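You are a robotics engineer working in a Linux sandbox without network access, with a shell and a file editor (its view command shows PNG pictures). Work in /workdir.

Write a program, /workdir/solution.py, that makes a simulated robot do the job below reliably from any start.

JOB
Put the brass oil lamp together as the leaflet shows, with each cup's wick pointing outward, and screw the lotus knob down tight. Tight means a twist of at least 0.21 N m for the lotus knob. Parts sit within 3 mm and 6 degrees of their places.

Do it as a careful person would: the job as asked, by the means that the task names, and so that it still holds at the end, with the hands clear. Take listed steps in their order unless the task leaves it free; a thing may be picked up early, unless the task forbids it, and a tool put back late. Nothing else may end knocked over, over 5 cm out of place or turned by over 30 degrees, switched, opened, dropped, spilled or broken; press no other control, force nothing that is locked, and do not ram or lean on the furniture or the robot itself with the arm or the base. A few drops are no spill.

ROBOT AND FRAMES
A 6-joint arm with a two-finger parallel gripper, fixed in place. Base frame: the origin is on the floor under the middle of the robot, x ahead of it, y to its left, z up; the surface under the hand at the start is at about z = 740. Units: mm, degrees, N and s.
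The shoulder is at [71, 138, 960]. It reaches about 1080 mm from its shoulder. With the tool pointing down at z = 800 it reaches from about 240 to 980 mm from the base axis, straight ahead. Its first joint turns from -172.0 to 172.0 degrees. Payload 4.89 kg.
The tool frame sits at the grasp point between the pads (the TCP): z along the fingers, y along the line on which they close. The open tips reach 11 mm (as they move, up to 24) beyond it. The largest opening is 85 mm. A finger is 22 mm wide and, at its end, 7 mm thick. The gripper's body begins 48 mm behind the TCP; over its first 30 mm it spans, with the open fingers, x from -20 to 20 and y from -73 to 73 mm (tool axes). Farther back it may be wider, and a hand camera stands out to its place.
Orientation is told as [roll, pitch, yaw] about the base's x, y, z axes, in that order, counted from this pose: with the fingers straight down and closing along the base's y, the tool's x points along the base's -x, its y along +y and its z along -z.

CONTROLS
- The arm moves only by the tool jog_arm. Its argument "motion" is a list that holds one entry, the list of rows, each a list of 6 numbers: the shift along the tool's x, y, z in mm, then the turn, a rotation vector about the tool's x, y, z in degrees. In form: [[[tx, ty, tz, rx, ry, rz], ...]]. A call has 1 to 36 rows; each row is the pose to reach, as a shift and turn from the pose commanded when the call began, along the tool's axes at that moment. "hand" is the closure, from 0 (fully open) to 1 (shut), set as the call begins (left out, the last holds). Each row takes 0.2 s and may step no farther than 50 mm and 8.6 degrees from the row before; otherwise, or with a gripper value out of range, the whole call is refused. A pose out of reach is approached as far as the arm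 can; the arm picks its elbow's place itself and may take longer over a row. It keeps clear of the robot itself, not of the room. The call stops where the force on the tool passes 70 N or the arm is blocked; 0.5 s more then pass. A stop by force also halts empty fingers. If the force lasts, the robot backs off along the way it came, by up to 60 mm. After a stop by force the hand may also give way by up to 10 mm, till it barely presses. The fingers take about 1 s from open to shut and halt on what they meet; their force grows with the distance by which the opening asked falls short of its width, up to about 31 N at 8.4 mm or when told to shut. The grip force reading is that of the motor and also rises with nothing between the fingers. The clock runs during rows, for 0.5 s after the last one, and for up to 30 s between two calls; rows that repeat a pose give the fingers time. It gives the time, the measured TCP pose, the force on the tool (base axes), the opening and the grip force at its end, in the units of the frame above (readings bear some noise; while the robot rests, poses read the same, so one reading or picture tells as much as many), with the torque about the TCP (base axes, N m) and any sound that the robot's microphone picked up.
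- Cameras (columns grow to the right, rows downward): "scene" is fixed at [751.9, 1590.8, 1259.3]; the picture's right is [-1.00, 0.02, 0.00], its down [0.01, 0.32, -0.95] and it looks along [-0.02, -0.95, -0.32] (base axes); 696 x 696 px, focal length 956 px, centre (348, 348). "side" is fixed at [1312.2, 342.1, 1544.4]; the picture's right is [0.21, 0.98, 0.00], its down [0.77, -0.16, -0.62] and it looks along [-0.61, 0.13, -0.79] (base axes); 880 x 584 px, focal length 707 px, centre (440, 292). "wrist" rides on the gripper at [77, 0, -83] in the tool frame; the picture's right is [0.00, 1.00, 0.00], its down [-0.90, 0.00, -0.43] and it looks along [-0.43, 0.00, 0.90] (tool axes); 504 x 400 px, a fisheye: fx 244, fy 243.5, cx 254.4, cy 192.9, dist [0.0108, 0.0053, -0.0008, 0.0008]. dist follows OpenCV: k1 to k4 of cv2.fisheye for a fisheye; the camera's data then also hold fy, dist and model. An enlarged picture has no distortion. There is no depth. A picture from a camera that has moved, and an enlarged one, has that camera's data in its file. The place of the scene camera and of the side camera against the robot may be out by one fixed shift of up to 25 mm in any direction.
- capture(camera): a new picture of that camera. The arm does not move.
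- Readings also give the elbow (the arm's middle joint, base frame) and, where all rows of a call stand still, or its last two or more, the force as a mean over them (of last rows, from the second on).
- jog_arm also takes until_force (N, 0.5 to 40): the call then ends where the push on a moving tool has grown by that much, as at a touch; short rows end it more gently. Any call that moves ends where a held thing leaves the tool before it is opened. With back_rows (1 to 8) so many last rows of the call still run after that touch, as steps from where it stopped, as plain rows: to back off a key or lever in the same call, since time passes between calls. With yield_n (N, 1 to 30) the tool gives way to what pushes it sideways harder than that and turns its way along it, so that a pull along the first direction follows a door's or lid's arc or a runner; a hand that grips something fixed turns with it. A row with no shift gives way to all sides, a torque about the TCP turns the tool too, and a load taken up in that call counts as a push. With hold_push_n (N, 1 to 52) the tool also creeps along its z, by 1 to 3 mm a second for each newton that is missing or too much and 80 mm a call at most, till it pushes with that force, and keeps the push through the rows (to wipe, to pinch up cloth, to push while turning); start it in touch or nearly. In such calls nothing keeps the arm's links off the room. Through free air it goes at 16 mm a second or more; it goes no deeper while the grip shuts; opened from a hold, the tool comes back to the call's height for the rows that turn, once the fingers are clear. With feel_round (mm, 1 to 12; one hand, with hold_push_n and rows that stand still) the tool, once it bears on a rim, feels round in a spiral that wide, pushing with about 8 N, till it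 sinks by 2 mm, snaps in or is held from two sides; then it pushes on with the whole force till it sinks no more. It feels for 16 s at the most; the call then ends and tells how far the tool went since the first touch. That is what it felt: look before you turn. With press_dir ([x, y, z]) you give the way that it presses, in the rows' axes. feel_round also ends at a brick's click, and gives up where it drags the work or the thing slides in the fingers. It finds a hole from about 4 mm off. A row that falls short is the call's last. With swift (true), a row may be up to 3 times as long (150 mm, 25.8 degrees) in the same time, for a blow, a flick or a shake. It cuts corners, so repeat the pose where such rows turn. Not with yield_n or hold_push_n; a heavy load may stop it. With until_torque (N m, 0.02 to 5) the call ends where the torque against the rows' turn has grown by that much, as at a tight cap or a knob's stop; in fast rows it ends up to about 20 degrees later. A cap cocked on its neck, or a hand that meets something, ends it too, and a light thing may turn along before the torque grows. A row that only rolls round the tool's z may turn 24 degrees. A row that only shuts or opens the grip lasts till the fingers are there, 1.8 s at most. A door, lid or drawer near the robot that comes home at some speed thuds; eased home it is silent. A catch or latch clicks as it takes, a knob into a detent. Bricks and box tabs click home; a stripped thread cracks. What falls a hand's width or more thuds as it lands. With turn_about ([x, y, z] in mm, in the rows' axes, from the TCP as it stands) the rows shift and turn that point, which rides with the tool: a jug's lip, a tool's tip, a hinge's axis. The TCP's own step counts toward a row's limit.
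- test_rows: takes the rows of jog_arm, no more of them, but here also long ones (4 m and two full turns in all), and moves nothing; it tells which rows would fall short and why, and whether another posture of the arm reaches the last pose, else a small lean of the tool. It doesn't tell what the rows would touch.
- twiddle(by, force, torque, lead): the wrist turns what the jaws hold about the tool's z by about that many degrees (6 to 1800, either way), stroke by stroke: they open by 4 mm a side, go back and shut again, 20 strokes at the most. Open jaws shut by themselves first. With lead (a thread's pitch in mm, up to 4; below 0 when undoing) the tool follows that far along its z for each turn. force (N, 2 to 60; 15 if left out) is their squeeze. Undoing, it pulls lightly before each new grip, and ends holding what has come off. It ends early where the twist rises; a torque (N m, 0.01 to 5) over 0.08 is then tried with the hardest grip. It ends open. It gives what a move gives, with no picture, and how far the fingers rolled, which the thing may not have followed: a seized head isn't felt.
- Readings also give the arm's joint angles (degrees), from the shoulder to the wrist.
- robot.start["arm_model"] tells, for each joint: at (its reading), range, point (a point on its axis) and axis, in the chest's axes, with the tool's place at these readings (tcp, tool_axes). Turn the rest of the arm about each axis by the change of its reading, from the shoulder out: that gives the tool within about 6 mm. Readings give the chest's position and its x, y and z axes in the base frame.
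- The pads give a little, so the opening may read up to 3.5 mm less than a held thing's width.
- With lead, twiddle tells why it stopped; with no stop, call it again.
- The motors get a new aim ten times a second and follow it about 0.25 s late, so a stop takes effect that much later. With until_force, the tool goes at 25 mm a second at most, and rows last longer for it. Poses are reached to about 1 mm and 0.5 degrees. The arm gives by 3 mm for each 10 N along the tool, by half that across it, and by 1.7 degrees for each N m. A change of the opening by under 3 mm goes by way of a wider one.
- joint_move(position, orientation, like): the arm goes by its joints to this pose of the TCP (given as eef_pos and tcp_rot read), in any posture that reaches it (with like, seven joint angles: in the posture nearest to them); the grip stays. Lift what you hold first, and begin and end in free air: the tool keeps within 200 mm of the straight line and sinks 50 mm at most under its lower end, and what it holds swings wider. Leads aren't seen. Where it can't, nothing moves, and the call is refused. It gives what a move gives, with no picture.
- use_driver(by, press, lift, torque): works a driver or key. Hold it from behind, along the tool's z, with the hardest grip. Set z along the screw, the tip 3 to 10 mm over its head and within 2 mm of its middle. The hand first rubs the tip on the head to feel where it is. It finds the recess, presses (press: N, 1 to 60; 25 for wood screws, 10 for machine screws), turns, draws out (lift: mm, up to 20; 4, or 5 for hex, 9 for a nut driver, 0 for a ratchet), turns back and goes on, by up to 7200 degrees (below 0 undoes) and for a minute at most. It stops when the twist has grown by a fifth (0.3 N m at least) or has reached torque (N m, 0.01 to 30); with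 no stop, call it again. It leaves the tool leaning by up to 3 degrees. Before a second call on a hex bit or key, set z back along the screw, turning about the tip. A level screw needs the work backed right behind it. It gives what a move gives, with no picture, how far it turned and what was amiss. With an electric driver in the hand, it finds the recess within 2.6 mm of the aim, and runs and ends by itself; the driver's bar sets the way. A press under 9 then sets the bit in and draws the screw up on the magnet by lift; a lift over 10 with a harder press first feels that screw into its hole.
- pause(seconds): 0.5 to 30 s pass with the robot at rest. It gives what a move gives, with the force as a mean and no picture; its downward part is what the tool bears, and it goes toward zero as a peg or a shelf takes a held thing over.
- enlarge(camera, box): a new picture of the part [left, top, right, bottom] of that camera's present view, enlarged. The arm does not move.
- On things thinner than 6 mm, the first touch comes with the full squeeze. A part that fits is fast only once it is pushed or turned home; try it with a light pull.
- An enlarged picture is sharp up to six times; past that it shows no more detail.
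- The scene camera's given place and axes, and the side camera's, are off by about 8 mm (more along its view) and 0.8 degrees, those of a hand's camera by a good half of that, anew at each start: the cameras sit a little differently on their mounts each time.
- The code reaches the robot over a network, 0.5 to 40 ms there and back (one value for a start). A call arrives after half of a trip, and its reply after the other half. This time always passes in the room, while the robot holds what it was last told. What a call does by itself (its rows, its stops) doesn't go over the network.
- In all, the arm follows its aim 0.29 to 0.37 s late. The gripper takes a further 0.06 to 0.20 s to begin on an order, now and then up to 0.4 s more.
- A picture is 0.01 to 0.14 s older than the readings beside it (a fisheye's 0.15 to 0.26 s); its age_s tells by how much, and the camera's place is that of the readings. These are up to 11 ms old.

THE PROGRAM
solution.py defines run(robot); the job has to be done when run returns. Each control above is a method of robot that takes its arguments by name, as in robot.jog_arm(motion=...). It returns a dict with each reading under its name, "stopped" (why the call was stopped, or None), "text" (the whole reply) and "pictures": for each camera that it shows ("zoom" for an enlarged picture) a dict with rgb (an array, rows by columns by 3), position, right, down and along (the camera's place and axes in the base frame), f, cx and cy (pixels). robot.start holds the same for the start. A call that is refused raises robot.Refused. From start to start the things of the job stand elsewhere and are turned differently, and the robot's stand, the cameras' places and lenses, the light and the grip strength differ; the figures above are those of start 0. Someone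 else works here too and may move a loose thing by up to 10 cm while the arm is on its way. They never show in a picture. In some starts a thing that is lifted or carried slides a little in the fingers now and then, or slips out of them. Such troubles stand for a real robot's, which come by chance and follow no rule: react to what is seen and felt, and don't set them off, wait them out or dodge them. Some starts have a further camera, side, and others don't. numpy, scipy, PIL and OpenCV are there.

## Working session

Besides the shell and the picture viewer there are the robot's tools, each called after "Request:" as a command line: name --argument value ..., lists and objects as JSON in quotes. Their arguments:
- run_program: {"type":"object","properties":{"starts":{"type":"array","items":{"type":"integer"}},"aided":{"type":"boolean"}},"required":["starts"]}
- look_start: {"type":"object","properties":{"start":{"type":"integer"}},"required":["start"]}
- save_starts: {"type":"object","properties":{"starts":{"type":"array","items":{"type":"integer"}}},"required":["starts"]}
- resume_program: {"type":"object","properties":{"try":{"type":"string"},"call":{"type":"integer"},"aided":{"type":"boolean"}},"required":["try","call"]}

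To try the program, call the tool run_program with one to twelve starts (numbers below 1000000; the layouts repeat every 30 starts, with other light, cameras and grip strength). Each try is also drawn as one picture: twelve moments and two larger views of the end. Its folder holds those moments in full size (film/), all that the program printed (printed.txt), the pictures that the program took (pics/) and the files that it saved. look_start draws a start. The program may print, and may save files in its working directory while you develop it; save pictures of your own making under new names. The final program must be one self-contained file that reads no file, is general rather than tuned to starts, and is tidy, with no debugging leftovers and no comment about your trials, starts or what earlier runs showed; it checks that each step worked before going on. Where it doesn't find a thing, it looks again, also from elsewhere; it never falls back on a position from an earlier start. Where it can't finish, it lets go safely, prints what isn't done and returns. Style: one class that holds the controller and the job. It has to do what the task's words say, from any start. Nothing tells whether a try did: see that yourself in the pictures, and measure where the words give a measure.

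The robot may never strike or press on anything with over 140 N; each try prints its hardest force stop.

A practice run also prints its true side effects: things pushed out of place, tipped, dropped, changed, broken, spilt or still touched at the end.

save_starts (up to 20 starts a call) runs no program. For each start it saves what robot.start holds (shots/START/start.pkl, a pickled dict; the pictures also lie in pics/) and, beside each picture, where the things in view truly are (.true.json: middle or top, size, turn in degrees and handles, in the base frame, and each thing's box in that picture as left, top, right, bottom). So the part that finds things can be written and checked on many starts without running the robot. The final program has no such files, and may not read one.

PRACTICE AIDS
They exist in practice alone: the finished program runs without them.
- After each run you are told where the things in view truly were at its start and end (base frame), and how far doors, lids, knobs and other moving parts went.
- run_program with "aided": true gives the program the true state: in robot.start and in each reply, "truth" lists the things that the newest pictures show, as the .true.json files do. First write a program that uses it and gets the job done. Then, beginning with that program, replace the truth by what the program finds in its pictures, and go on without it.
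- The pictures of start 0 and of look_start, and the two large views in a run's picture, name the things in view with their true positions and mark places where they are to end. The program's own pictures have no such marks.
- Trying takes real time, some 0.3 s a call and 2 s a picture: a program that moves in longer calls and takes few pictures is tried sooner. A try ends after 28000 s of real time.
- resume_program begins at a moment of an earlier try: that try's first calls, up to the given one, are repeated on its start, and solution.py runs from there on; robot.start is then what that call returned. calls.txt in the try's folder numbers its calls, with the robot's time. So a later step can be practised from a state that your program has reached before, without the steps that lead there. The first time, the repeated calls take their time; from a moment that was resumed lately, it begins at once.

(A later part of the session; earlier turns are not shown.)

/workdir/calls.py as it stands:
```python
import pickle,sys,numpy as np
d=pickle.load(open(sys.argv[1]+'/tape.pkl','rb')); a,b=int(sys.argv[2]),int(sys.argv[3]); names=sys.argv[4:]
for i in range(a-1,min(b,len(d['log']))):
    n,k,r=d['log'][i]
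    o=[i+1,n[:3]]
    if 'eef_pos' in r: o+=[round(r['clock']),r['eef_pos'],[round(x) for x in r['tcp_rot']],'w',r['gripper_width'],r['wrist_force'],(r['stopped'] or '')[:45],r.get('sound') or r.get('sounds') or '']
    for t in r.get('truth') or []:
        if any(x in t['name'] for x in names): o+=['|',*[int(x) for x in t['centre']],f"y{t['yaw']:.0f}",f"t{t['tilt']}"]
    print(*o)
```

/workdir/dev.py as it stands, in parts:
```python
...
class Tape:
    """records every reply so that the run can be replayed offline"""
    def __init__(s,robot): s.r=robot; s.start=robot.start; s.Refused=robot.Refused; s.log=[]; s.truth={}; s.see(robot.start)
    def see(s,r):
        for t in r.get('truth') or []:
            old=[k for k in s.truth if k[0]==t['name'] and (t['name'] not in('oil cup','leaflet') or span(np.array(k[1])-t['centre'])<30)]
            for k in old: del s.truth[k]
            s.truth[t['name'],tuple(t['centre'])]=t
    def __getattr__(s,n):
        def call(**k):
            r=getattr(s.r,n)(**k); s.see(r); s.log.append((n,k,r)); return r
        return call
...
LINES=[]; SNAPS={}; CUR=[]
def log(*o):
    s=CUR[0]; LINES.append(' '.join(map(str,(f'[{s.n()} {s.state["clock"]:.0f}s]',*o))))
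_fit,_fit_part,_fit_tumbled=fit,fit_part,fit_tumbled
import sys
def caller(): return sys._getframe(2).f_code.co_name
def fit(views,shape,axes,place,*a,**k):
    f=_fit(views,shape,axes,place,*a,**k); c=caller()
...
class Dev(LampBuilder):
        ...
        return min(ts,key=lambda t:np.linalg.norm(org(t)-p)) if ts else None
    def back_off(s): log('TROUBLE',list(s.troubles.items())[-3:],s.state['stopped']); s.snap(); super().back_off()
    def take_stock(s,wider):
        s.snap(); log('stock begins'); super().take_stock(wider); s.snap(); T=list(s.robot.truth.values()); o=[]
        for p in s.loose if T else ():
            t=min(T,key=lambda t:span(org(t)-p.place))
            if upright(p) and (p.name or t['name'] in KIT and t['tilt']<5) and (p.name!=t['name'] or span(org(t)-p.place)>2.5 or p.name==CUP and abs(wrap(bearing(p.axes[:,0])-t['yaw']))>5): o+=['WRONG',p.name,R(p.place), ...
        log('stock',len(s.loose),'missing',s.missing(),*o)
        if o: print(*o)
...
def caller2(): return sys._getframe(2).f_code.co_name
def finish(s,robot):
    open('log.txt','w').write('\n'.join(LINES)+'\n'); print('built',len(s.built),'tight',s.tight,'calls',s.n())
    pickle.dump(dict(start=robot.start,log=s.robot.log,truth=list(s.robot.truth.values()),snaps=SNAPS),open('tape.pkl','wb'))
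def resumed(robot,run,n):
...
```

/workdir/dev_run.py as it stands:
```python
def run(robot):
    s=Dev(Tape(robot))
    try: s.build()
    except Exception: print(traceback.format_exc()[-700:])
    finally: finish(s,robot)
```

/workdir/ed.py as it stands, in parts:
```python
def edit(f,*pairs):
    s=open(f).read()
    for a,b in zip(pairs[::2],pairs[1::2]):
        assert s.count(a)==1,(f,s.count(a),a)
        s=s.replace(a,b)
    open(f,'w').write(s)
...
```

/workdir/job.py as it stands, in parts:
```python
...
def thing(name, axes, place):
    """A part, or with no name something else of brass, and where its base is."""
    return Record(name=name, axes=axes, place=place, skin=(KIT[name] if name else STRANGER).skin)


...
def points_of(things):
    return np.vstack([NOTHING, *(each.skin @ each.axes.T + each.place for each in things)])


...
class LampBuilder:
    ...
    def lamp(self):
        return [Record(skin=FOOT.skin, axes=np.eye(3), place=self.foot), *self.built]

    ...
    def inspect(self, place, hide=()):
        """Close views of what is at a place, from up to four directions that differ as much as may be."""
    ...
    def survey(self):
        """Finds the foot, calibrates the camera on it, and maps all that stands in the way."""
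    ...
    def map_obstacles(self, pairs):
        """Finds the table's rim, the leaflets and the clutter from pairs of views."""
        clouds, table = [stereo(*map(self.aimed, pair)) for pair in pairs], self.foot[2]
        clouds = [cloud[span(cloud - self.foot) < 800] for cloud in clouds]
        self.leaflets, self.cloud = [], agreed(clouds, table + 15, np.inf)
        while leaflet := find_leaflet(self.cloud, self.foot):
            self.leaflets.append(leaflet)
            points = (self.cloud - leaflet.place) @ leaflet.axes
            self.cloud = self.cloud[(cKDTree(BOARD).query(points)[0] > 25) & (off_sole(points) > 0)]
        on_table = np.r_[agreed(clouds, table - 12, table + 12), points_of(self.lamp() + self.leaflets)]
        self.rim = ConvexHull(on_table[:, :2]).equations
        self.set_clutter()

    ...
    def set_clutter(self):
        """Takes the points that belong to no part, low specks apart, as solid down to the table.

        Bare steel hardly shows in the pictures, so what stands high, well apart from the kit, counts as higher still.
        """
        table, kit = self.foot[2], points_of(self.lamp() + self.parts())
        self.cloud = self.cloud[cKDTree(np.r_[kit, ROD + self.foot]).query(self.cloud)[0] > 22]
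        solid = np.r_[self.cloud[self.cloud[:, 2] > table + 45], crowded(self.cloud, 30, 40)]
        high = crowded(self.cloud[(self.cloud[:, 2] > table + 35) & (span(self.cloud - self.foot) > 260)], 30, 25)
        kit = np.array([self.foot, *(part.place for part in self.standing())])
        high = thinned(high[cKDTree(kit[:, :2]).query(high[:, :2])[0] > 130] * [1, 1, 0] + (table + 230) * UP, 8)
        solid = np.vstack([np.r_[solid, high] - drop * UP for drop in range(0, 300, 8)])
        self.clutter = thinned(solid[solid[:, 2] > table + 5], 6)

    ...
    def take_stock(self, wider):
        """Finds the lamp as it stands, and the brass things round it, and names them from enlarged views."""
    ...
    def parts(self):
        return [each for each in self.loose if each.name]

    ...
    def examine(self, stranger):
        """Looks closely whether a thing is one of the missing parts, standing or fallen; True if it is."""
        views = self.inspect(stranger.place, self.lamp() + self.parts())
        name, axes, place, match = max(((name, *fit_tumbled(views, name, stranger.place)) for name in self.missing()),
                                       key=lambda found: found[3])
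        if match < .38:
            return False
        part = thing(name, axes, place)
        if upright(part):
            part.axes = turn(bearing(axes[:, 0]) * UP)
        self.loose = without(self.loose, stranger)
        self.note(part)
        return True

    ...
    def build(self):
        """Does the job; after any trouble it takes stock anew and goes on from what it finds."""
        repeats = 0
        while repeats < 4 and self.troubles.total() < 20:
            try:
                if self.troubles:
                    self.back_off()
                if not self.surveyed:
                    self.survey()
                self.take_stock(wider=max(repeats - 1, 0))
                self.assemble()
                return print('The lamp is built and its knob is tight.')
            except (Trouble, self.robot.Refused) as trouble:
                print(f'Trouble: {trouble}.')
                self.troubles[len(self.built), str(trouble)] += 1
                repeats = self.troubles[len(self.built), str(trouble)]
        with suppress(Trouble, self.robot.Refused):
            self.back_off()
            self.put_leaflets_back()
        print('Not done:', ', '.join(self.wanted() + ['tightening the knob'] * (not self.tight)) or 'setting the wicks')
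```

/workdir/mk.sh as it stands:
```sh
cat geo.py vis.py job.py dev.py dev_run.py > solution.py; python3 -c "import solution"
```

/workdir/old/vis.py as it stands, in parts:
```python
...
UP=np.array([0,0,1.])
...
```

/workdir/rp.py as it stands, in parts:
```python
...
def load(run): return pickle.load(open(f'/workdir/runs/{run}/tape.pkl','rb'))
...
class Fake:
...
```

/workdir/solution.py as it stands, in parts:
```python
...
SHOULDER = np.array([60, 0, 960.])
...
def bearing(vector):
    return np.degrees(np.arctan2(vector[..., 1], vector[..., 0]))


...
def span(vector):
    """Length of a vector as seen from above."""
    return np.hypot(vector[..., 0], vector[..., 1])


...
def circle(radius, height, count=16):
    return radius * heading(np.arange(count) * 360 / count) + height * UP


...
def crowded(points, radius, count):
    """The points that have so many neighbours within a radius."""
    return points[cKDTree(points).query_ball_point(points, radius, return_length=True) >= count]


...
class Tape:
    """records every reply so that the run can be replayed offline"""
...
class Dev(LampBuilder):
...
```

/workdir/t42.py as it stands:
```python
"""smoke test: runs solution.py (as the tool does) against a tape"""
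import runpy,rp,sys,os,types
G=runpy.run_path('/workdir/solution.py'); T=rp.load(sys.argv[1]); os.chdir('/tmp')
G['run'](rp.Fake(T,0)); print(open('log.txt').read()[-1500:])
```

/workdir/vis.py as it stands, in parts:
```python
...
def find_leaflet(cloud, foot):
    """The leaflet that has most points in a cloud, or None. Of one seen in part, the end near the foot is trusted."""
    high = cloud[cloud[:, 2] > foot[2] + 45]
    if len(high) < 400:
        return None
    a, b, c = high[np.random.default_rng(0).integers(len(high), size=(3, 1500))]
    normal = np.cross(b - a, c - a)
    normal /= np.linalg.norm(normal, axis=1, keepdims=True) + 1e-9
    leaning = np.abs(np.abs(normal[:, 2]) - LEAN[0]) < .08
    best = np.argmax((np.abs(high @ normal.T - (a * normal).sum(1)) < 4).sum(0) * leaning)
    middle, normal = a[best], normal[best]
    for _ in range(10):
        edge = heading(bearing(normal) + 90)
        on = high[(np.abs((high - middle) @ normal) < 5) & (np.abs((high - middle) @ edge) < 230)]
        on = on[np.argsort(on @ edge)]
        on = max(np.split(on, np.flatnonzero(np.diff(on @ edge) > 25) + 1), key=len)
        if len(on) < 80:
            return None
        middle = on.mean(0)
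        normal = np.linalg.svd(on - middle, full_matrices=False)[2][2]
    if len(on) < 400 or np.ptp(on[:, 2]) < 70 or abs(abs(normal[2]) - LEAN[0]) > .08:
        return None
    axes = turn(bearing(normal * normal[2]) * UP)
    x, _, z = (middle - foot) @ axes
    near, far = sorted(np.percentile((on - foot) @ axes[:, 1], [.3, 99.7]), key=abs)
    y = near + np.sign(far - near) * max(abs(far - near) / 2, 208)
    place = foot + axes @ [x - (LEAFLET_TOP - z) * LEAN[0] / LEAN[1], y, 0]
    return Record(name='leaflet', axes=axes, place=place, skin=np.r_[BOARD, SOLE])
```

```bash
cd /workdir && cat ed.py && python3 - <<'E'
from ed import *
edit('job.py','''        views = self.inspect(stranger.place, self.lamp() + self.parts())
        name, axes''','''        views = self.inspect(stranger.place, self.lamp() + self.parts())
        if len(views) < 2:
            return False
        name, axes''','''        if match < .38:
            return False
        part = thing(name, axes, place)
''','''        part = thing(name, axes, place)
        if match < .38 or abs(points_of([part])[:, 2].min() - self.foot[2] - 8) > 14:
            return False
''','''            except (Trouble, self.robot.Refused) as trouble:
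''','''            except Exception as trouble:  # a refused call or a picture that yields nothing is a trouble too
''')
edit('dev.py','''    def back_off(s):''','''    def survey(s): s.tr(super().survey)
    def assemble(s): s.tr(super().assemble)
    def tr(s,f,*a):
        try: f(*a)
        except Trouble: raise
        except Exception: log('EXC',traceback.format_exc()); print('EXC',traceback.format_exc()[-400:]); raise
    def back_off(s):''','''super().take_stock(wider);''','''s.tr(super().take_stock,wider);''')
E
sh mk.sh; timeout 400 python3 t42.py 031_start20 2>&1 | tail -3
```

```text
def edit(f,*pairs):
    s=open(f).read()
    for a,b in zip(pairs[::2],pairs[1::2]):
        assert s.count(a)==1,(f,s.count(a),a)
        s=s.replace(a,b)
    open(f,'w').write(s)
def between(f,a,b,new):
    s=open(f).read(); i=s.index(a); j=s.index(b,i) if b else len(s)
    open(f,'w').write(s[:i]+new+s[j:])
[391 878s] screw 1080 True 998.6 345.0 the twist at the wrist rose to the torque asked for hten[-0.2,-0.2,-4.4]m0.43
[401 900s] pegs c0.62/0.99 c0.65/0.94 c0.66/0.93 c0.68/0.94 c0.66/0.94 lamp[0.5,0.0,0.0]r2.7m0.66 w-1.5(t-1.1) w1.2(t0.6) w1.0(t1.0) w0.2(t0.6) w-1.8(t-1.9)
```

Request:
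run_program --starts '[32,33,34,36,38,42,43,45,48,49,51,52]' --aided true

```text
start 32: the simulator could not run this start; take another

start 33: the simulator could not run this start; take another

start 34: the program ran to its end; ended at 1211 s after 494 calls; force stops 0; side effects: none; picture: runs/032_start34/film.png
truly, at the start (base frame, mm): lamp foot middle [252.0, 767.0, 855.0], turned -175.0 degrees; bell collar middle [303.0, 885.0, 752.0], turned 144.0 degrees; long stem middle [374.0, 814.0, 765.0], turned -123.0 degrees; wide ring middle [495.0, 785.0, 749.0], turned -34.0 degrees; five-armed carrier middle [447.0, 653.0, 751.0], turned 180.0 degrees; short stem middle [387.0, 754.0, 758.0], turned 164.0 degrees; top bowl middle [293.0, 613.0, 753.0], turned -56.0 degrees; small bead middle [82.0, 565.0, 747.0], turned 93.0 degrees; oil cup middle [176.0, 931.0, 754.0], turned -3.0 degrees; oil cup middle [174.0, 614.0, 754.0], turned 132.0 degrees; oil cup middle [21.0, 790.0, 754.0], turned -4.0 degrees; oil cup middle [104.0, 860.0, 754.0], turned -141.0 degrees; oil cup middle [37.0, 711.0, 754.0], turned -136.0 degrees; lotus knob middle [-67.0, 792.0, 766.0], turned 65.0 degrees; leaflet middle [257.0, 415.0, 873.0], turned 179.0 degrees; star die middle [-120.0, 595.0, 748.0], turned 0.0 degrees
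truly, at the end (base frame, mm): lamp foot middle [252.0, 767.0, 855.0], turned -175.0 degrees; bell collar middle [251.0, 767.0, 782.0], turned 135.0 degrees; long stem middle [252.0, 767.0, 819.0], turned -109.0 degrees; wide ring middle [251.0, 768.0, 853.0], turned -34.0 degrees; five-armed carrier middle [251.0, 773.0, 873.0], turned -171.0 degrees; short stem middle [252.0, 767.0, 902.0], turned 154.0 degrees; top bowl middle [251.0, 767.0, 933.0], turned -65.0 degrees; small bead middle [252.0, 768.0, 953.0], turned -112.0 degrees; oil cup middle [220.0, 703.0, 881.0], turned -117.0 degrees; oil cup middle [240.0, 836.0, 881.0], turned 99.0 degrees; oil cup middle [182.0, 777.0, 881.0], turned 171.0 degrees; oil cup middle [302.0, 717.0, 881.0], turned -45.0 degrees; oil cup middle [314.0, 799.0, 881.0], turned 29.0 degrees; lotus knob middle [252.0, 767.0, 986.0], turned 42.0 degrees; leaflet middle [257.0, 414.0, 873.0], turned 179.0 degrees; press barrel middle [-130.0, 765.0, 768.0], turned 0.0 degrees
Trouble: the small bead slipped out of the fingers.
The lamp is built and its knob is tight.
built 13 tight True calls 494

start 36: the program ran to its end; ended at 1199 s after 519 calls; force stops 0; side effects: none; picture: runs/032_start36/film.png
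truly, at the start (base frame, mm): lamp foot middle [619.0, -171.0, 855.0], turned -27.0 degrees; bell collar middle [851.0, -270.0, 752.0], turned -164.0 degrees; long stem middle [820.0, -393.0, 765.0], turned -148.0 degrees; wide ring middle [710.0, -305.0, 749.0], turned 155.0 degrees; five-armed carrier middle [551.0, -426.0, 751.0], turned 111.0 degrees; short stem middle [755.0, -190.0, 758.0], turned -74.0 degrees; top bowl middle [528.0, 25.0, 753.0], turned 90.0 degrees; small bead middle [601.0, 90.0, 747.0], turned 132.0 degrees; oil cup middle [687.0, -25.0, 754.0], turned -2.0 degrees; oil cup middle [756.0, -5.0, 754.0], turned -83.0 degrees; oil cup middle [843.0, -135.0, 754.0], turned 65.0 degrees; oil cup middle [761.0, 78.0, 754.0], turned -6.0 degrees; oil cup middle [756.0, -376.0, 754.0], turned -86.0 degrees; lotus knob middle [845.0, 67.0, 766.0], turned 154.0 degrees; leaflet middle [335.0, -214.0, 873.0], turned 91.0 degrees
truly, at the end (base frame, mm): lamp foot middle [619.0, -171.0, 855.0], turned -27.0 degrees; bell collar middle [620.0, -171.0, 782.0], turned -89.0 degrees; long stem middle [620.0, -172.0, 819.0], turned -159.0 degrees; wide ring middle [619.0, -172.0, 853.0], turned 156.0 degrees; five-armed carrier middle [625.0, -169.0, 873.0], turned 113.0 degrees; short stem middle [620.0, -172.0, 902.0], turned -70.0 degrees; top bowl middle [619.0, -171.0, 933.0], turned 89.0 degrees; small bead middle [620.0, -172.0, 953.0], turned 123.0 degrees; oil cup middle [666.0, -224.0, 881.0], turned -49.0 degrees; oil cup middle [551.0, -155.0, 881.0], turned 167.0 degrees; oil cup middle [583.0, -231.0, 881.0], turned -121.0 degrees; oil cup middle [685.0, -144.0, 881.0], turned 20.0 degrees; oil cup middle [614.0, -101.0, 881.0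], turned 95.0 degrees; lotus knob middle [619.0, -171.0, 986.0], turned 131.0 degrees; leaflet middle [335.0, -214.0, 873.0], turned 91.0 degrees; wooden piston middle [630.0, 180.0, 776.0], turned -90.0 degrees
Trouble: the fingers did not close on the oil cup.
The lamp is built and its knob is tight.
built 13 tight True calls 519

start 38: the simulator could not run this start; take another

start 42: the simulator could not run this start; take another

start 43: the simulator could not run this start; take another

start 45: the simulator could not run this start; take another

start 48: the program ran to its end; ended at 1035 s after 430 calls; force stops 0; side effects: none; picture: runs/032_start48/film.png
truly, at the start (base frame, mm): lamp foot middle [679.0, 348.0, 855.0], turned -121.0 degrees; bell collar middle [875.0, 424.0, 752.0], turned 27.0 degrees; long stem middle [888.0, 305.0, 765.0], turned 173.0 degrees; wide ring middle [536.0, 248.0, 749.0], turned 117.0 degrees; five-armed carrier middle [751.0, 98.0, 751.0], turned 121.0 degrees; short stem middle [801.0, 298.0, 758.0], turned -46.0 degrees; top bowl middle [864.0, 187.0, 753.0], turned -44.0 degrees; small bead middle [480.0, 291.0, 747.0], turned -93.0 degrees; oil cup middle [600.0, 505.0, 754.0], turned -144.0 degrees; oil cup middle [548.0, 613.0, 754.0], turned 92.0 degrees; oil cup middle [710.0, 567.0, 754.0], turned 105.0 degrees; oil cup middle [795.0, 450.0, 754.0], turned -105.0 degrees; oil cup middle [414.0, 470.0, 754.0], turned 98.0 degrees; lotus knob middle [444.0, 329.0, 766.0], turned 50.0 degrees; leaflet middle [389.0, 160.0, 873.0], turned 139.0 degrees
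truly, at the end (base frame, mm): lamp foot middle [679.0, 348.0, 855.0], turned -121.0 degrees; bell collar middle [680.0, 348.0, 782.0], turned 49.0 degrees; long stem middle [679.0, 349.0, 819.0], turned 169.0 degrees; wide ring middle [679.0, 348.0, 853.0], turned 113.0 degrees; five-armed carrier middle [685.0, 346.0, 873.0], turned 75.0 degrees; short stem middle [680.0, 349.0, 902.0], turned -55.0 degrees; top bowl middle [680.0, 348.0, 933.0], turned -44.0 degrees; small bead middle [679.0, 349.0, 953.0], turned -95.0 degrees; oil cup middle [747.0, 331.0, 881.0], turned -14.0 degrees; oil cup middle [634.0, 402.0, 881.0], turned 129.0 degrees; oil cup middle [683.0, 277.0, 881.0], turned -86.0 degrees; oil cup middle [614.0, 322.0, 881.0], turned -158.0 degrees; oil cup middle [716.0, 407.0, 881.0], turned 59.0 degrees; lotus knob middle [679.0, 348.0, 986.0], turned 29.0 degrees; leaflet middle [387.0, 158.0, 873.0], turned 139.0 degrees; wooden piston middle [389.0, 573.0, 776.0], turned -45.0 degrees
The lamp is built and its knob is tight.
built 13 tight True calls 430

start 49: the simulator could not run this start; take another

start 51: the simulator could not run this start; take another

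start 52: the program ran to its end; ended at 319 s after 117 calls; force stops 0; side effects: none; picture: runs/032_start52/film.png
truly, at the start (base frame, mm): lamp foot middle [799.0, 86.0, 855.0], turned 44.0 degrees; bell collar middle [936.0, 259.0, 752.0], turned 157.0 degrees; long stem middle [842.0, 261.0, 765.0], turned -100.0 degrees; wide ring middle [869.0, 334.0, 749.0], turned 66.0 degrees; five-armed carrier middle [1058.0, 162.0, 751.0], turned 166.0 degrees; short stem middle [912.0, 120.0, 758.0], turned -159.0 degrees; top bowl middle [880.0, -64.0, 753.0], turned -106.0 degrees; small bead middle [629.0, 49.0, 747.0], turned -100.0 degrees; oil cup middle [675.0, -128.0, 754.0], turned 150.0 degrees; oil cup middle [662.0, -17.0, 754.0], turned -49.0 degrees; oil cup middle [886.0, 203.0, 754.0], turned 8.0 degrees; oil cup middle [822.0, -146.0, 754.0], turned 93.0 degrees; oil cup middle [718.0, -226.0, 754.0], turned -40.0 degrees; lotus knob middle [699.0, 32.0, 766.0], turned 63.0 degrees; press stand middle [428.0, -301.0, 837.0], turned -135.0 degrees; wooden piston middle [594.0, -212.0, 776.0], turned 45.0 degrees
truly, at the end (base frame, mm): lamp foot middle [799.0, 86.0, 855.0], turned 44.0 degrees; bell collar middle [936.0, 259.0, 752.0], turned 157.0 degrees; long stem middle [842.0, 261.0, 765.0], turned -100.0 degrees; wide ring middle [869.0, 334.0, 749.0], turned 66.0 degrees; five-armed carrier middle [1058.0, 162.0, 751.0], turned 166.0 degrees; short stem middle [912.0, 120.0, 758.0], turned -159.0 degrees; top bowl middle [880.0, -64.0, 753.0], turned -106.0 degrees; small bead middle [629.0, 49.0, 747.0], turned -100.0 degrees; oil cup middle [675.0, -128.0, 754.0], turned 150.0 degrees; oil cup middle [662.0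, -17.0, 754.0], turned -49.0 degrees; oil cup middle [886.0, 203.0, 754.0], turned 8.0 degrees; oil cup middle [822.0, -146.0, 754.0], turned 93.0 degrees; oil cup middle [718.0, -226.0, 754.0], turned -40.0 degrees; lotus knob middle [699.0, 32.0, 766.0], turned 63.0 degrees
Trouble: the arm has no free way.
Trouble: the arm has no free way.
Trouble: the arm has no free way.
Trouble: the arm has no free way.
Not done: bell collar, long stem, wide ring, five-armed carrier, oil cup, oil cup, oil cup, oil cup, oil cup, short stem, top bowl, small bead, lotus knob, tightening the knob
built 0 tight False calls 117
```

```bash
cd /workdir; ls -d runs/032*; ls runs/032_start32 2>/dev/null | head; cat runs/032_start52/log.txt; python3 calls.py runs/032_start52 55 75; df -h /workdir | tail -1; free -g | head -2
```

```text
runs/032_start32
runs/032_start33
runs/032_start34
runs/032_start36
runs/032_start38
runs/032_start42
runs/032_start43
runs/032_start45
runs/032_start48
runs/032_start49
runs/032_start51
runs/032_start52
pics
printed.txt
solution.py
[0 0s] start
[58 82s] stock begins
[80 154s] TROUBLE [((0, 'the arm has no free way'), 1)] None
[81 168s] stock begins
[104 237s] TROUBLE [((0, 'the arm has no free way'), 2)] None
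[105 254s] stock begins
[115 291s] TROUBLE [((0, 'the arm has no free way'), 3)] None
[116 306s] stock begins
[116 306s] TROUBLE [((0, 'the arm has no free way'), 4)] None
55 jog 78 [776.0, 162.5, 854.1] [0, -36, -73] w 85.3 [-0.4, -0.4, -0.3]  
56 enl
57 jog 82 [725.8, 118.1, 856.3] [0, -36, -24] w 85.3 [-0.6, -0.3, -0.4]  
58 enl
59 jog 103 [676.4, 229.1, 1260.3] [-13, -2, 55] w 85.3 [0.0, -0.3, 0.9]  
60 jog 106 [641.1, 124.2, 1134.9] [18, 44, 142] w 85.3 [-0.6, 0.6, -0.2]  
61 jog 109 [807.1, 72.7, 1089.2] [0, -8, 157] w 85.3 [0.6, 0.2, -0.6]  
62 cap
63 jog 114 [802.0, 84.2, 1089.9] [3, -3, 154] w 85.3 [-0.4, 0.4, 0.8]  
64 jog 116 [752.1, 287.1, 1101.0] [-4, -6, 152] w 85.3 [-0.3, 1.0, -0.1]  
65 jog 117 [767.6, 283.1, 1089.7] [0, -8, 149] w 85.3 [-0.9, -0.5, 0.0]  
66 cap
67 jog 121 [737.1, 268.4, 1090.7] [0, -8, 79] w 85.3 [0.4, -0.3, -0.1]  
68 cap
69 jog 127 [754.9, 261.3, 1091.2] [2, -7, 87] w 85.3 [0.1, 0.2, 0.4]  
70 jog 129 [803.3, 66.3, 1092.2] [-5, 0, 106] w 85.3 [0.3, 0.2, 0.0]  
71 jog 131 [802.8, 56.8, 1090.1] [0, -8, 97] w 85.3 [-0.3, -0.3, 0.1]  
72 cap
73 jog 142 [698.7, 162.5, 1080.4] [-24, 62, 60] w 85.3 [-0.9, 0.1, 0.3]  
74 jog 145 [798.4, 176.8, 1148.8] [6, -14, 30] w 85.3 [-0.1, 0.1, -0.7]  
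75 jog 148 [775.2, 68.2, 1089.9] [0, -8, 36] w 85.3 [-0.6, -0.5, -0.2]  
/dev/vda        252G   15G   67G  19% /
               total        used        free      shared  buff/cache   available
Mem:               3           0           3           0           0           3
```

View /workdir/runs/032_start52/film.png

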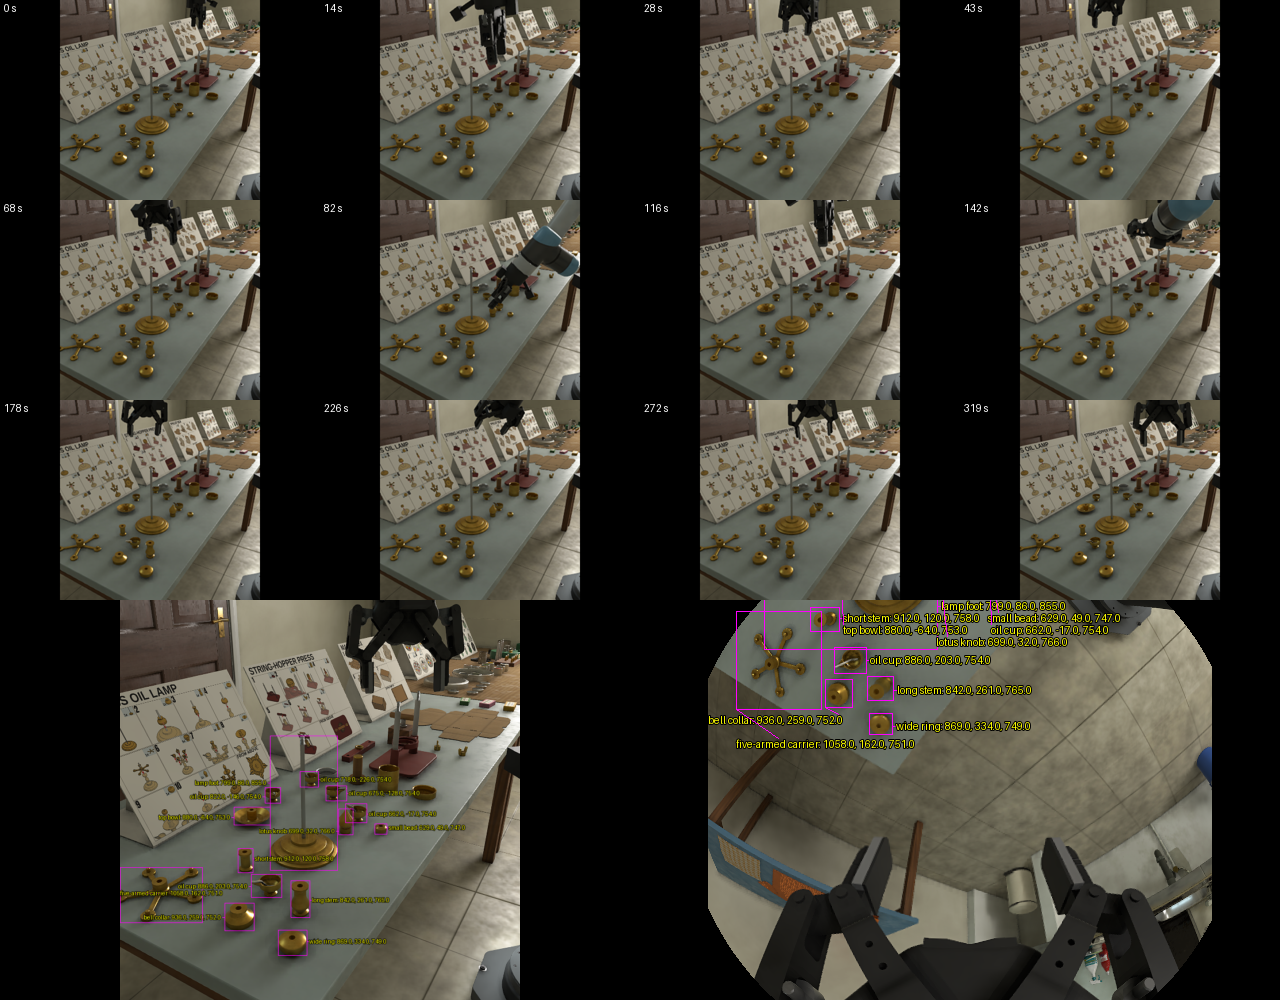

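```bash
cd /workdir && for s in 32 33 38 42 43 45 49 51 34 36 48 52; do echo $s $(ls runs/032_start$s/pics | wc -l) $(stat -c %y runs/032_start$s/solution.py | cut -c12-19) $(stat -c %y runs/032_start$s/printed.txt | cut -c12-19) $(ls -t runs/032_start$s/pics | head -1) $(stat -c %y runs/032_start$s/pics/$(ls -t runs/032_start$s/pics | head -1)| cut -c12-19) "$(head -c 200 runs/032_start$s/printed.txt)"; done; cat rp.py t39.py
```

```text
32 318 02:43:44 02:53:10 000_scene.json 00:00:00 Trouble: the wide ring is not on the lamp.
33 246 02:45:35 02:45:36 000_scene.json 00:00:00 
38 320 02:43:03 02:55:26 000_scene.json 00:00:00 Trouble: the fingers did not close on the oil cup.
42 318 02:45:07 02:54:33 000_scene.json 00:00:00 Trouble: the five-armed carrier slipped out of the fingers.
43 340 02:44:54 03:00:10 000_scene.json 00:00:00 Trouble: the five-armed carrier slipped out of the fingers.
Trouble: the oil cup slipped out of the fingers.
45 246 02:44:50 02:44:51 000_scene.json 00:00:00 
49 292 02:43:53 02:59:04 000_scene.json 00:00:00 Trouble: the fingers did not close on the small bead.
51 382 02:43:08 02:55:56 000_scene.json 00:00:00 Trouble: the bell collar slipped out of the fingers.
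Trouble: the oil cup slipped out of the fingers.
34 322 02:45:06 04:07:56 000_scene.json 00:00:00 Trouble: the small bead slipped out of the fingers.
The lamp is built and its knob is tight.
built 13 tight True calls 494
36 346 02:43:06 04:08:07 000_scene.json 00:00:00 Trouble: the fingers did not close on the oil cup.
The lamp is built and its knob is tight.
built 13 tight True calls 519
48 280 02:43:08 03:56:54 000_scene.json 00:00:00 The lamp is built and its knob is tight.
built 13 tight True calls 430
52 102 02:43:56 02:53:28 000_scene.json 00:00:00 Trouble: the arm has no free way.
Trouble: the arm has no free way.
Trouble: the arm has no free way.
Trouble: the arm has no free way.
Not done: bell collar, long stem, wide ring, five-armed carrier,
"""offline replay of a tape from a snap: at(run,n) -> Dev whose robot replays calls n.."""
import pickle,sys,numpy as np,importlib
def load(run): return pickle.load(open(f'/workdir/runs/{run}/tape.pkl','rb'))
class End(Exception): pass
class Fake:
    class Refused(Exception): pass
    def __init__(s,T,n): s.T=T; s.i=n; s.start=T['start']
    def __getattr__(s,name):
        def call(**k):
            if s.i>=len(s.T['log']): raise End()
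            nm,kk,r=s.T['log'][s.i]
            if nm!=name: raise End(f'diverged at {s.i}: {name} vs {nm}')
            s.i+=1; return r
        return call
def at(S,T,n):
    s=S.Dev.__new__(S.Dev)
    class U(pickle.Unpickler):
        def persistent_load(self,i): return S.Record
        def find_class(self,m,c):
            try: return super().find_class(m,c)
            except Exception: return getattr(S,c)
    import io
    s.__dict__.update(U(io.BytesIO(T['snaps'][n])).load()); s.robot=S.Tape(Fake(T,n)); s.base=n; S.CUR[:]=[s]; S.log('replay')
    for _,_,r in T['log'][:n]: s.robot.see(r)
    return s
import numpy as np,pickle,cv2
from replay import *
LF=pickle.load(open('leaflets.pkl','rb'))
ims=[]
for run,(clouds,foot,tr) in pickle.load(open('v/clouds2.pkl','rb')).items():
    s=LampBuilder.__new__(LampBuilder); s.foot=foot; s.loose=[]; s.built=[]; s.aimed=lambda v:v
    import replay; replay.stereo=lambda c:c.astype(float)
    s.map_obstacles([[c] for c in clouds])
    o=[]
    for l in s.leaflets:
        t=min(tr+LF[int(run.split('start')[1])],key=lambda t:span(np.array(t['centre'])-l.place))
        d=(np.array(t['centre'])-l.place)@l.axes
        o.append(f"[dx {d[0]-52:.0f} dy {d[1]:.0f} dyaw {(t['yaw']-bearing(l.axes[:,1])+90)%180-90:.1f} inland {s.inland((l.place+64*l.axes[:,0])[None])[0]:.0f}]")
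    print(run,*o)
    im=np.full((400,460,3),255,np.uint8); px=lambda p:(int(230+(p[0]-foot[0])/3.6),int(160-(p[1]-foot[1])/3.6))
    g=s.table_grid(foot,800,12).reshape(-1,3)
    for p in g[s.inland(g)>0]: cv2.circle(im,px(p),2,(225,225,225),-1)
    for p in s.clutter[np.argsort(s.clutter[:,2])]: cv2.circle(im,px(p),1,(0,int(np.clip(200-(p[2]-740),0,255)),int(np.clip(p[2]-740,0,255))),-1)
    for p in points_of(s.leaflets)[::7]: cv2.circle(im,px(p),0,(255,0,0),-1)
    cv2.circle(im,px(foot),18,(0,0,0),1); cv2.circle(im,px([60,0]),55,(0,0,0),1); cv2.putText(im,run,(5,15),0,.5,(0,0,0)); ims.append(im)
ims+=[ims[0]*0]*(12-len(ims))
cv2.imwrite('v/a.png',np.vstack([np.hstack(ims[i:i+4]) for i in (0,4,8)]))
```

```bash
cd /workdir; cat > t46.py <<'E'
import sys,rp,numpy as np,cv2
import solution as S
T=rp.load(sys.argv[1]); s=rp.at(S,T,int(sys.argv[2]))
print(s.foot,len(s.cloud),len(s.clutter),[(l.place.round(),S.bearing(l.axes[:,0]).round()) for l in s.leaflets])
hi=s.cloud[s.cloud[:,2]>1010]; print(len(hi),hi.round()[::max(len(hi)//15,1)].tolist())
im=np.full((600,1200,3),255,np.uint8); foot=s.foot
px=lambda p:(int(300+(p[0]-foot[0])/3),int(300-(p[1]-foot[1])/3))
for p in s.clutter[np.argsort(s.clutter[:,2])]: cv2.circle(im,px(p),1,(0,int(np.clip(200-(p[2]-740)/2,0,255)),int(np.clip((p[2]-740)*.7,0,255))),-1)
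for p in S.points_of(s.leaflets)[::7]: cv2.circle(im,px(p),0,(255,0,0),-1)
cv2.circle(im,px(foot),21,(0,0,0),1); cv2.circle(im,px([60,0]),55,(0,0,0),1)
for p in s.cloud: cv2.circle(im,(int(900+(p[0]-foot[0])/3),int(500-(p[2]-740)/2)),0,(0,0,0),-1)
cv2.imwrite('v/a.png',im)
E
python3 t46.py 032_start52 58
```

```text
[799.10778546  86.24143076 740.01378877] 10899 22722 [(array([1035., -243.,  740.]), np.float64(136.0)), (array([ 704., -558.,  740.]), np.float64(134.0))]
0 []
```

View /workdir/v/a.png

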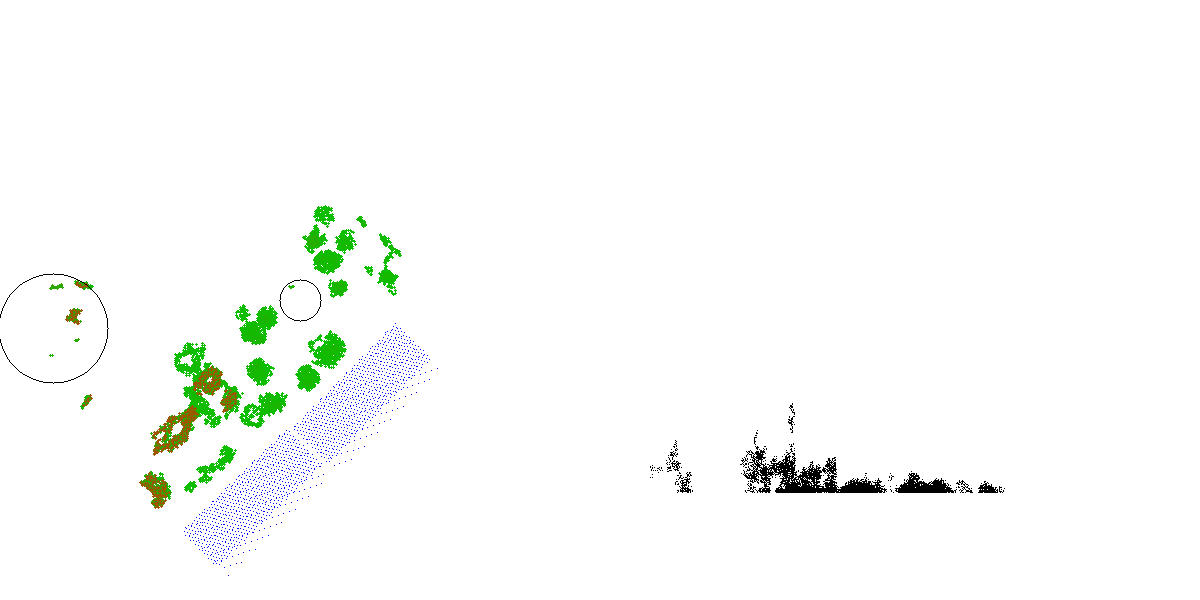

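```bash
cd /workdir && python3 - <<'E'
from ed import *
edit('job.py','''        clouds = [cloud[span(cloud - self.foot) < 800] for cloud in clouds]
''','''        clouds = [cloud[(span(cloud - self.foot) < 800) & (span(cloud - SHOULDER) > 190)] for cloud in clouds]
''','''        high = crowded(self.cloud[(self.cloud[:, 2] > table + 35) & (span(self.cloud - self.foot) > 260)], 30, 25)
''','''        away = (span(self.cloud - self.foot) > 260) & (span(self.cloud - SHOULDER) > 300)
        high = crowded(self.cloud[away & (self.cloud[:, 2] > table + 35)], 30, 25)
''')
E
sh mk.sh; cat t42.py; cat > t47.py <<'E'
import sys,rp,resource
import solution as S
T=rp.load(sys.argv[1]); a=resource.getrusage(0).ru_maxrss/1e3
s=S.Dev(S.Tape(rp.Fake(T,0)))
try: s.survey(); print('after survey',resource.getrusage(0).ru_maxrss/1e3); s.take_stock(0)
except rp.End as e: print(e)
print('tape',a,'peak',resource.getrusage(0).ru_maxrss/1e3)
E
python3 t47.py 031_start20; ls -la runs/031_start20/tape.pkl
```

```text
"""smoke test: runs solution.py (as the tool does) against a tape"""
import runpy,rp,sys,os,types
G=runpy.run_path('/workdir/solution.py'); T=rp.load(sys.argv[1]); os.chdir('/tmp')
G['run'](rp.Fake(T,0)); print(open('log.txt').read()[-1500:])
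after survey 656.56
tape 263.776 peak 656.56
-rw-r--r-- 1 agent agent 176597891 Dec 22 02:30 runs/031_start20/tape.pkl
```

```bash
cd /workdir && python3 - <<'E'
from ed import *
edit('vis.py','''    best = np.argmax((np.abs(high @ normal.T - (a * normal).sum(1)) < 4).sum(0) * leaning)
    middle, normal = a[best], normal[best]
''','''    planes = zip(a[leaning], normal[leaning])
    middle, normal = max(planes, key=lambda plane: (np.abs((high - plane[0]) @ plane[1]) < 4).sum(), default=(a[0], UP))
''')
edit('dev.py','''s.see(r); s.log.append((n,k,r)); return r''','''s.see(r); s.log.append((n,k,r) if not s.out else None); s.out and pickle.dump((n,k,r),s.out); return r''','''s.truth={}; s.see(robot.start)''','''s.truth={}; s.see(robot.start); s.out=None''',
'''log=s.robot.log,''','''log=None,''','''def finish(s,robot):
''','''def finish(s,robot):
    s.robot.out.close()
''','''def log(*o):
    s=CUR[0];''','''def log(*o):
    s=CUR[0]
    if s.robot.out and len(LINES)%10==0: open('log.txt','w').write('\\n'.join(LINES)+'\\n')
   ''')
edit('dev_run.py','''s=Dev(Tape(robot))''','''s=Dev(Tape(robot)); s.robot.out=open('calls.pkl','wb')''')
edit('rp.py','''def load(run): return pickle.load(open(f'/workdir/runs/{run}/tape.pkl','rb'))''','''def load(run):
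    T=pickle.load(open(f'/workdir/runs/{run}/tape.pkl','rb'))
    if T['log'] is None:
        T['log']=[]; f=open(f'/workdir/runs/{run}/calls.pkl','rb')
        while f.peek(1): T['log'].append(pickle.load(f))
    return T''')
edit('calls.py',"d=pickle.load(open(sys.argv[1]+'/tape.pkl','rb'))","import rp; d=rp.load(sys.argv[1].split('/')[-1])")
E
sh mk.sh; python3 t47.py 031_start20; timeout 400 python3 t42.py 031_start20 2>&1 | tail -2; ls -la /tmp/calls.pkl /tmp/tape.pkl; python3 t39.py | head -12
```

```text
after survey 568.972
tape 263.896 peak 568.972
[401 900s] pegs c0.62/0.99 c0.65/0.94 c0.66/0.93 c0.68/0.94 c0.66/0.94 lamp[0.5,0.0,0.0]r2.7m0.66 w-1.5(t-1.1) w1.2(t0.6) w1.0(t1.0) w0.2(t0.6) w-1.8(t-1.9)

-rw-r--r-- 1 agent agent 96365459 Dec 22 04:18 /tmp/calls.pkl
-rw-r--r-- 1 agent agent 80162051 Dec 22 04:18 /tmp/tape.pkl
024_start1 [dx -1 dy -1 dyaw -0.3 inland 142] [dx -0 dy 9 dyaw 0.1 inland 122]
024_start17 [dx -3 dy -2 dyaw 0.7 inland 138] [dx -9 dy -494 dyaw -0.9 inland 120]
024_start2 [dx 1 dy -1 dyaw 0.9 inland 119] [dx -3 dy 5 dyaw -0.1 inland 120]
025_start0 [dx -3 dy -1 dyaw -0.4 inland 116] [dx -2 dy -553 dyaw -1.4 inland 115]
025_start10 [dx -2 dy -1 dyaw 0.3 inland 147] [dx -6 dy -562 dyaw -6.9 inland 137]
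025_start11 [dx 0 dy -2 dyaw 0.5 inland 130] [dx -25 dy -548 dyaw -1.9 inland 149]
025_start14 [dx -4 dy -1 dyaw -0.3 inland 122] [dx -16 dy -523 dyaw 0.0 inland 144]
025_start16 [dx 16 dy -565 dyaw -1.6 inland 113] [dx -0 dy -6 dyaw -0.5 inland 120]
025_start5 [dx -2 dy -2 dyaw 0.3 inland 135] [dx 5 dy -475 dyaw 1.9 inland 116]
025_start7 [dx -2 dy -0 dyaw 0.5 inland 125] [dx -17 dy -605 dyaw -0.2 inland 134]
025_start9 [dx -2 dy -5 dyaw -1.1 inland 133] [dx -12 dy -585 dyaw -4.2 inland 135]
```

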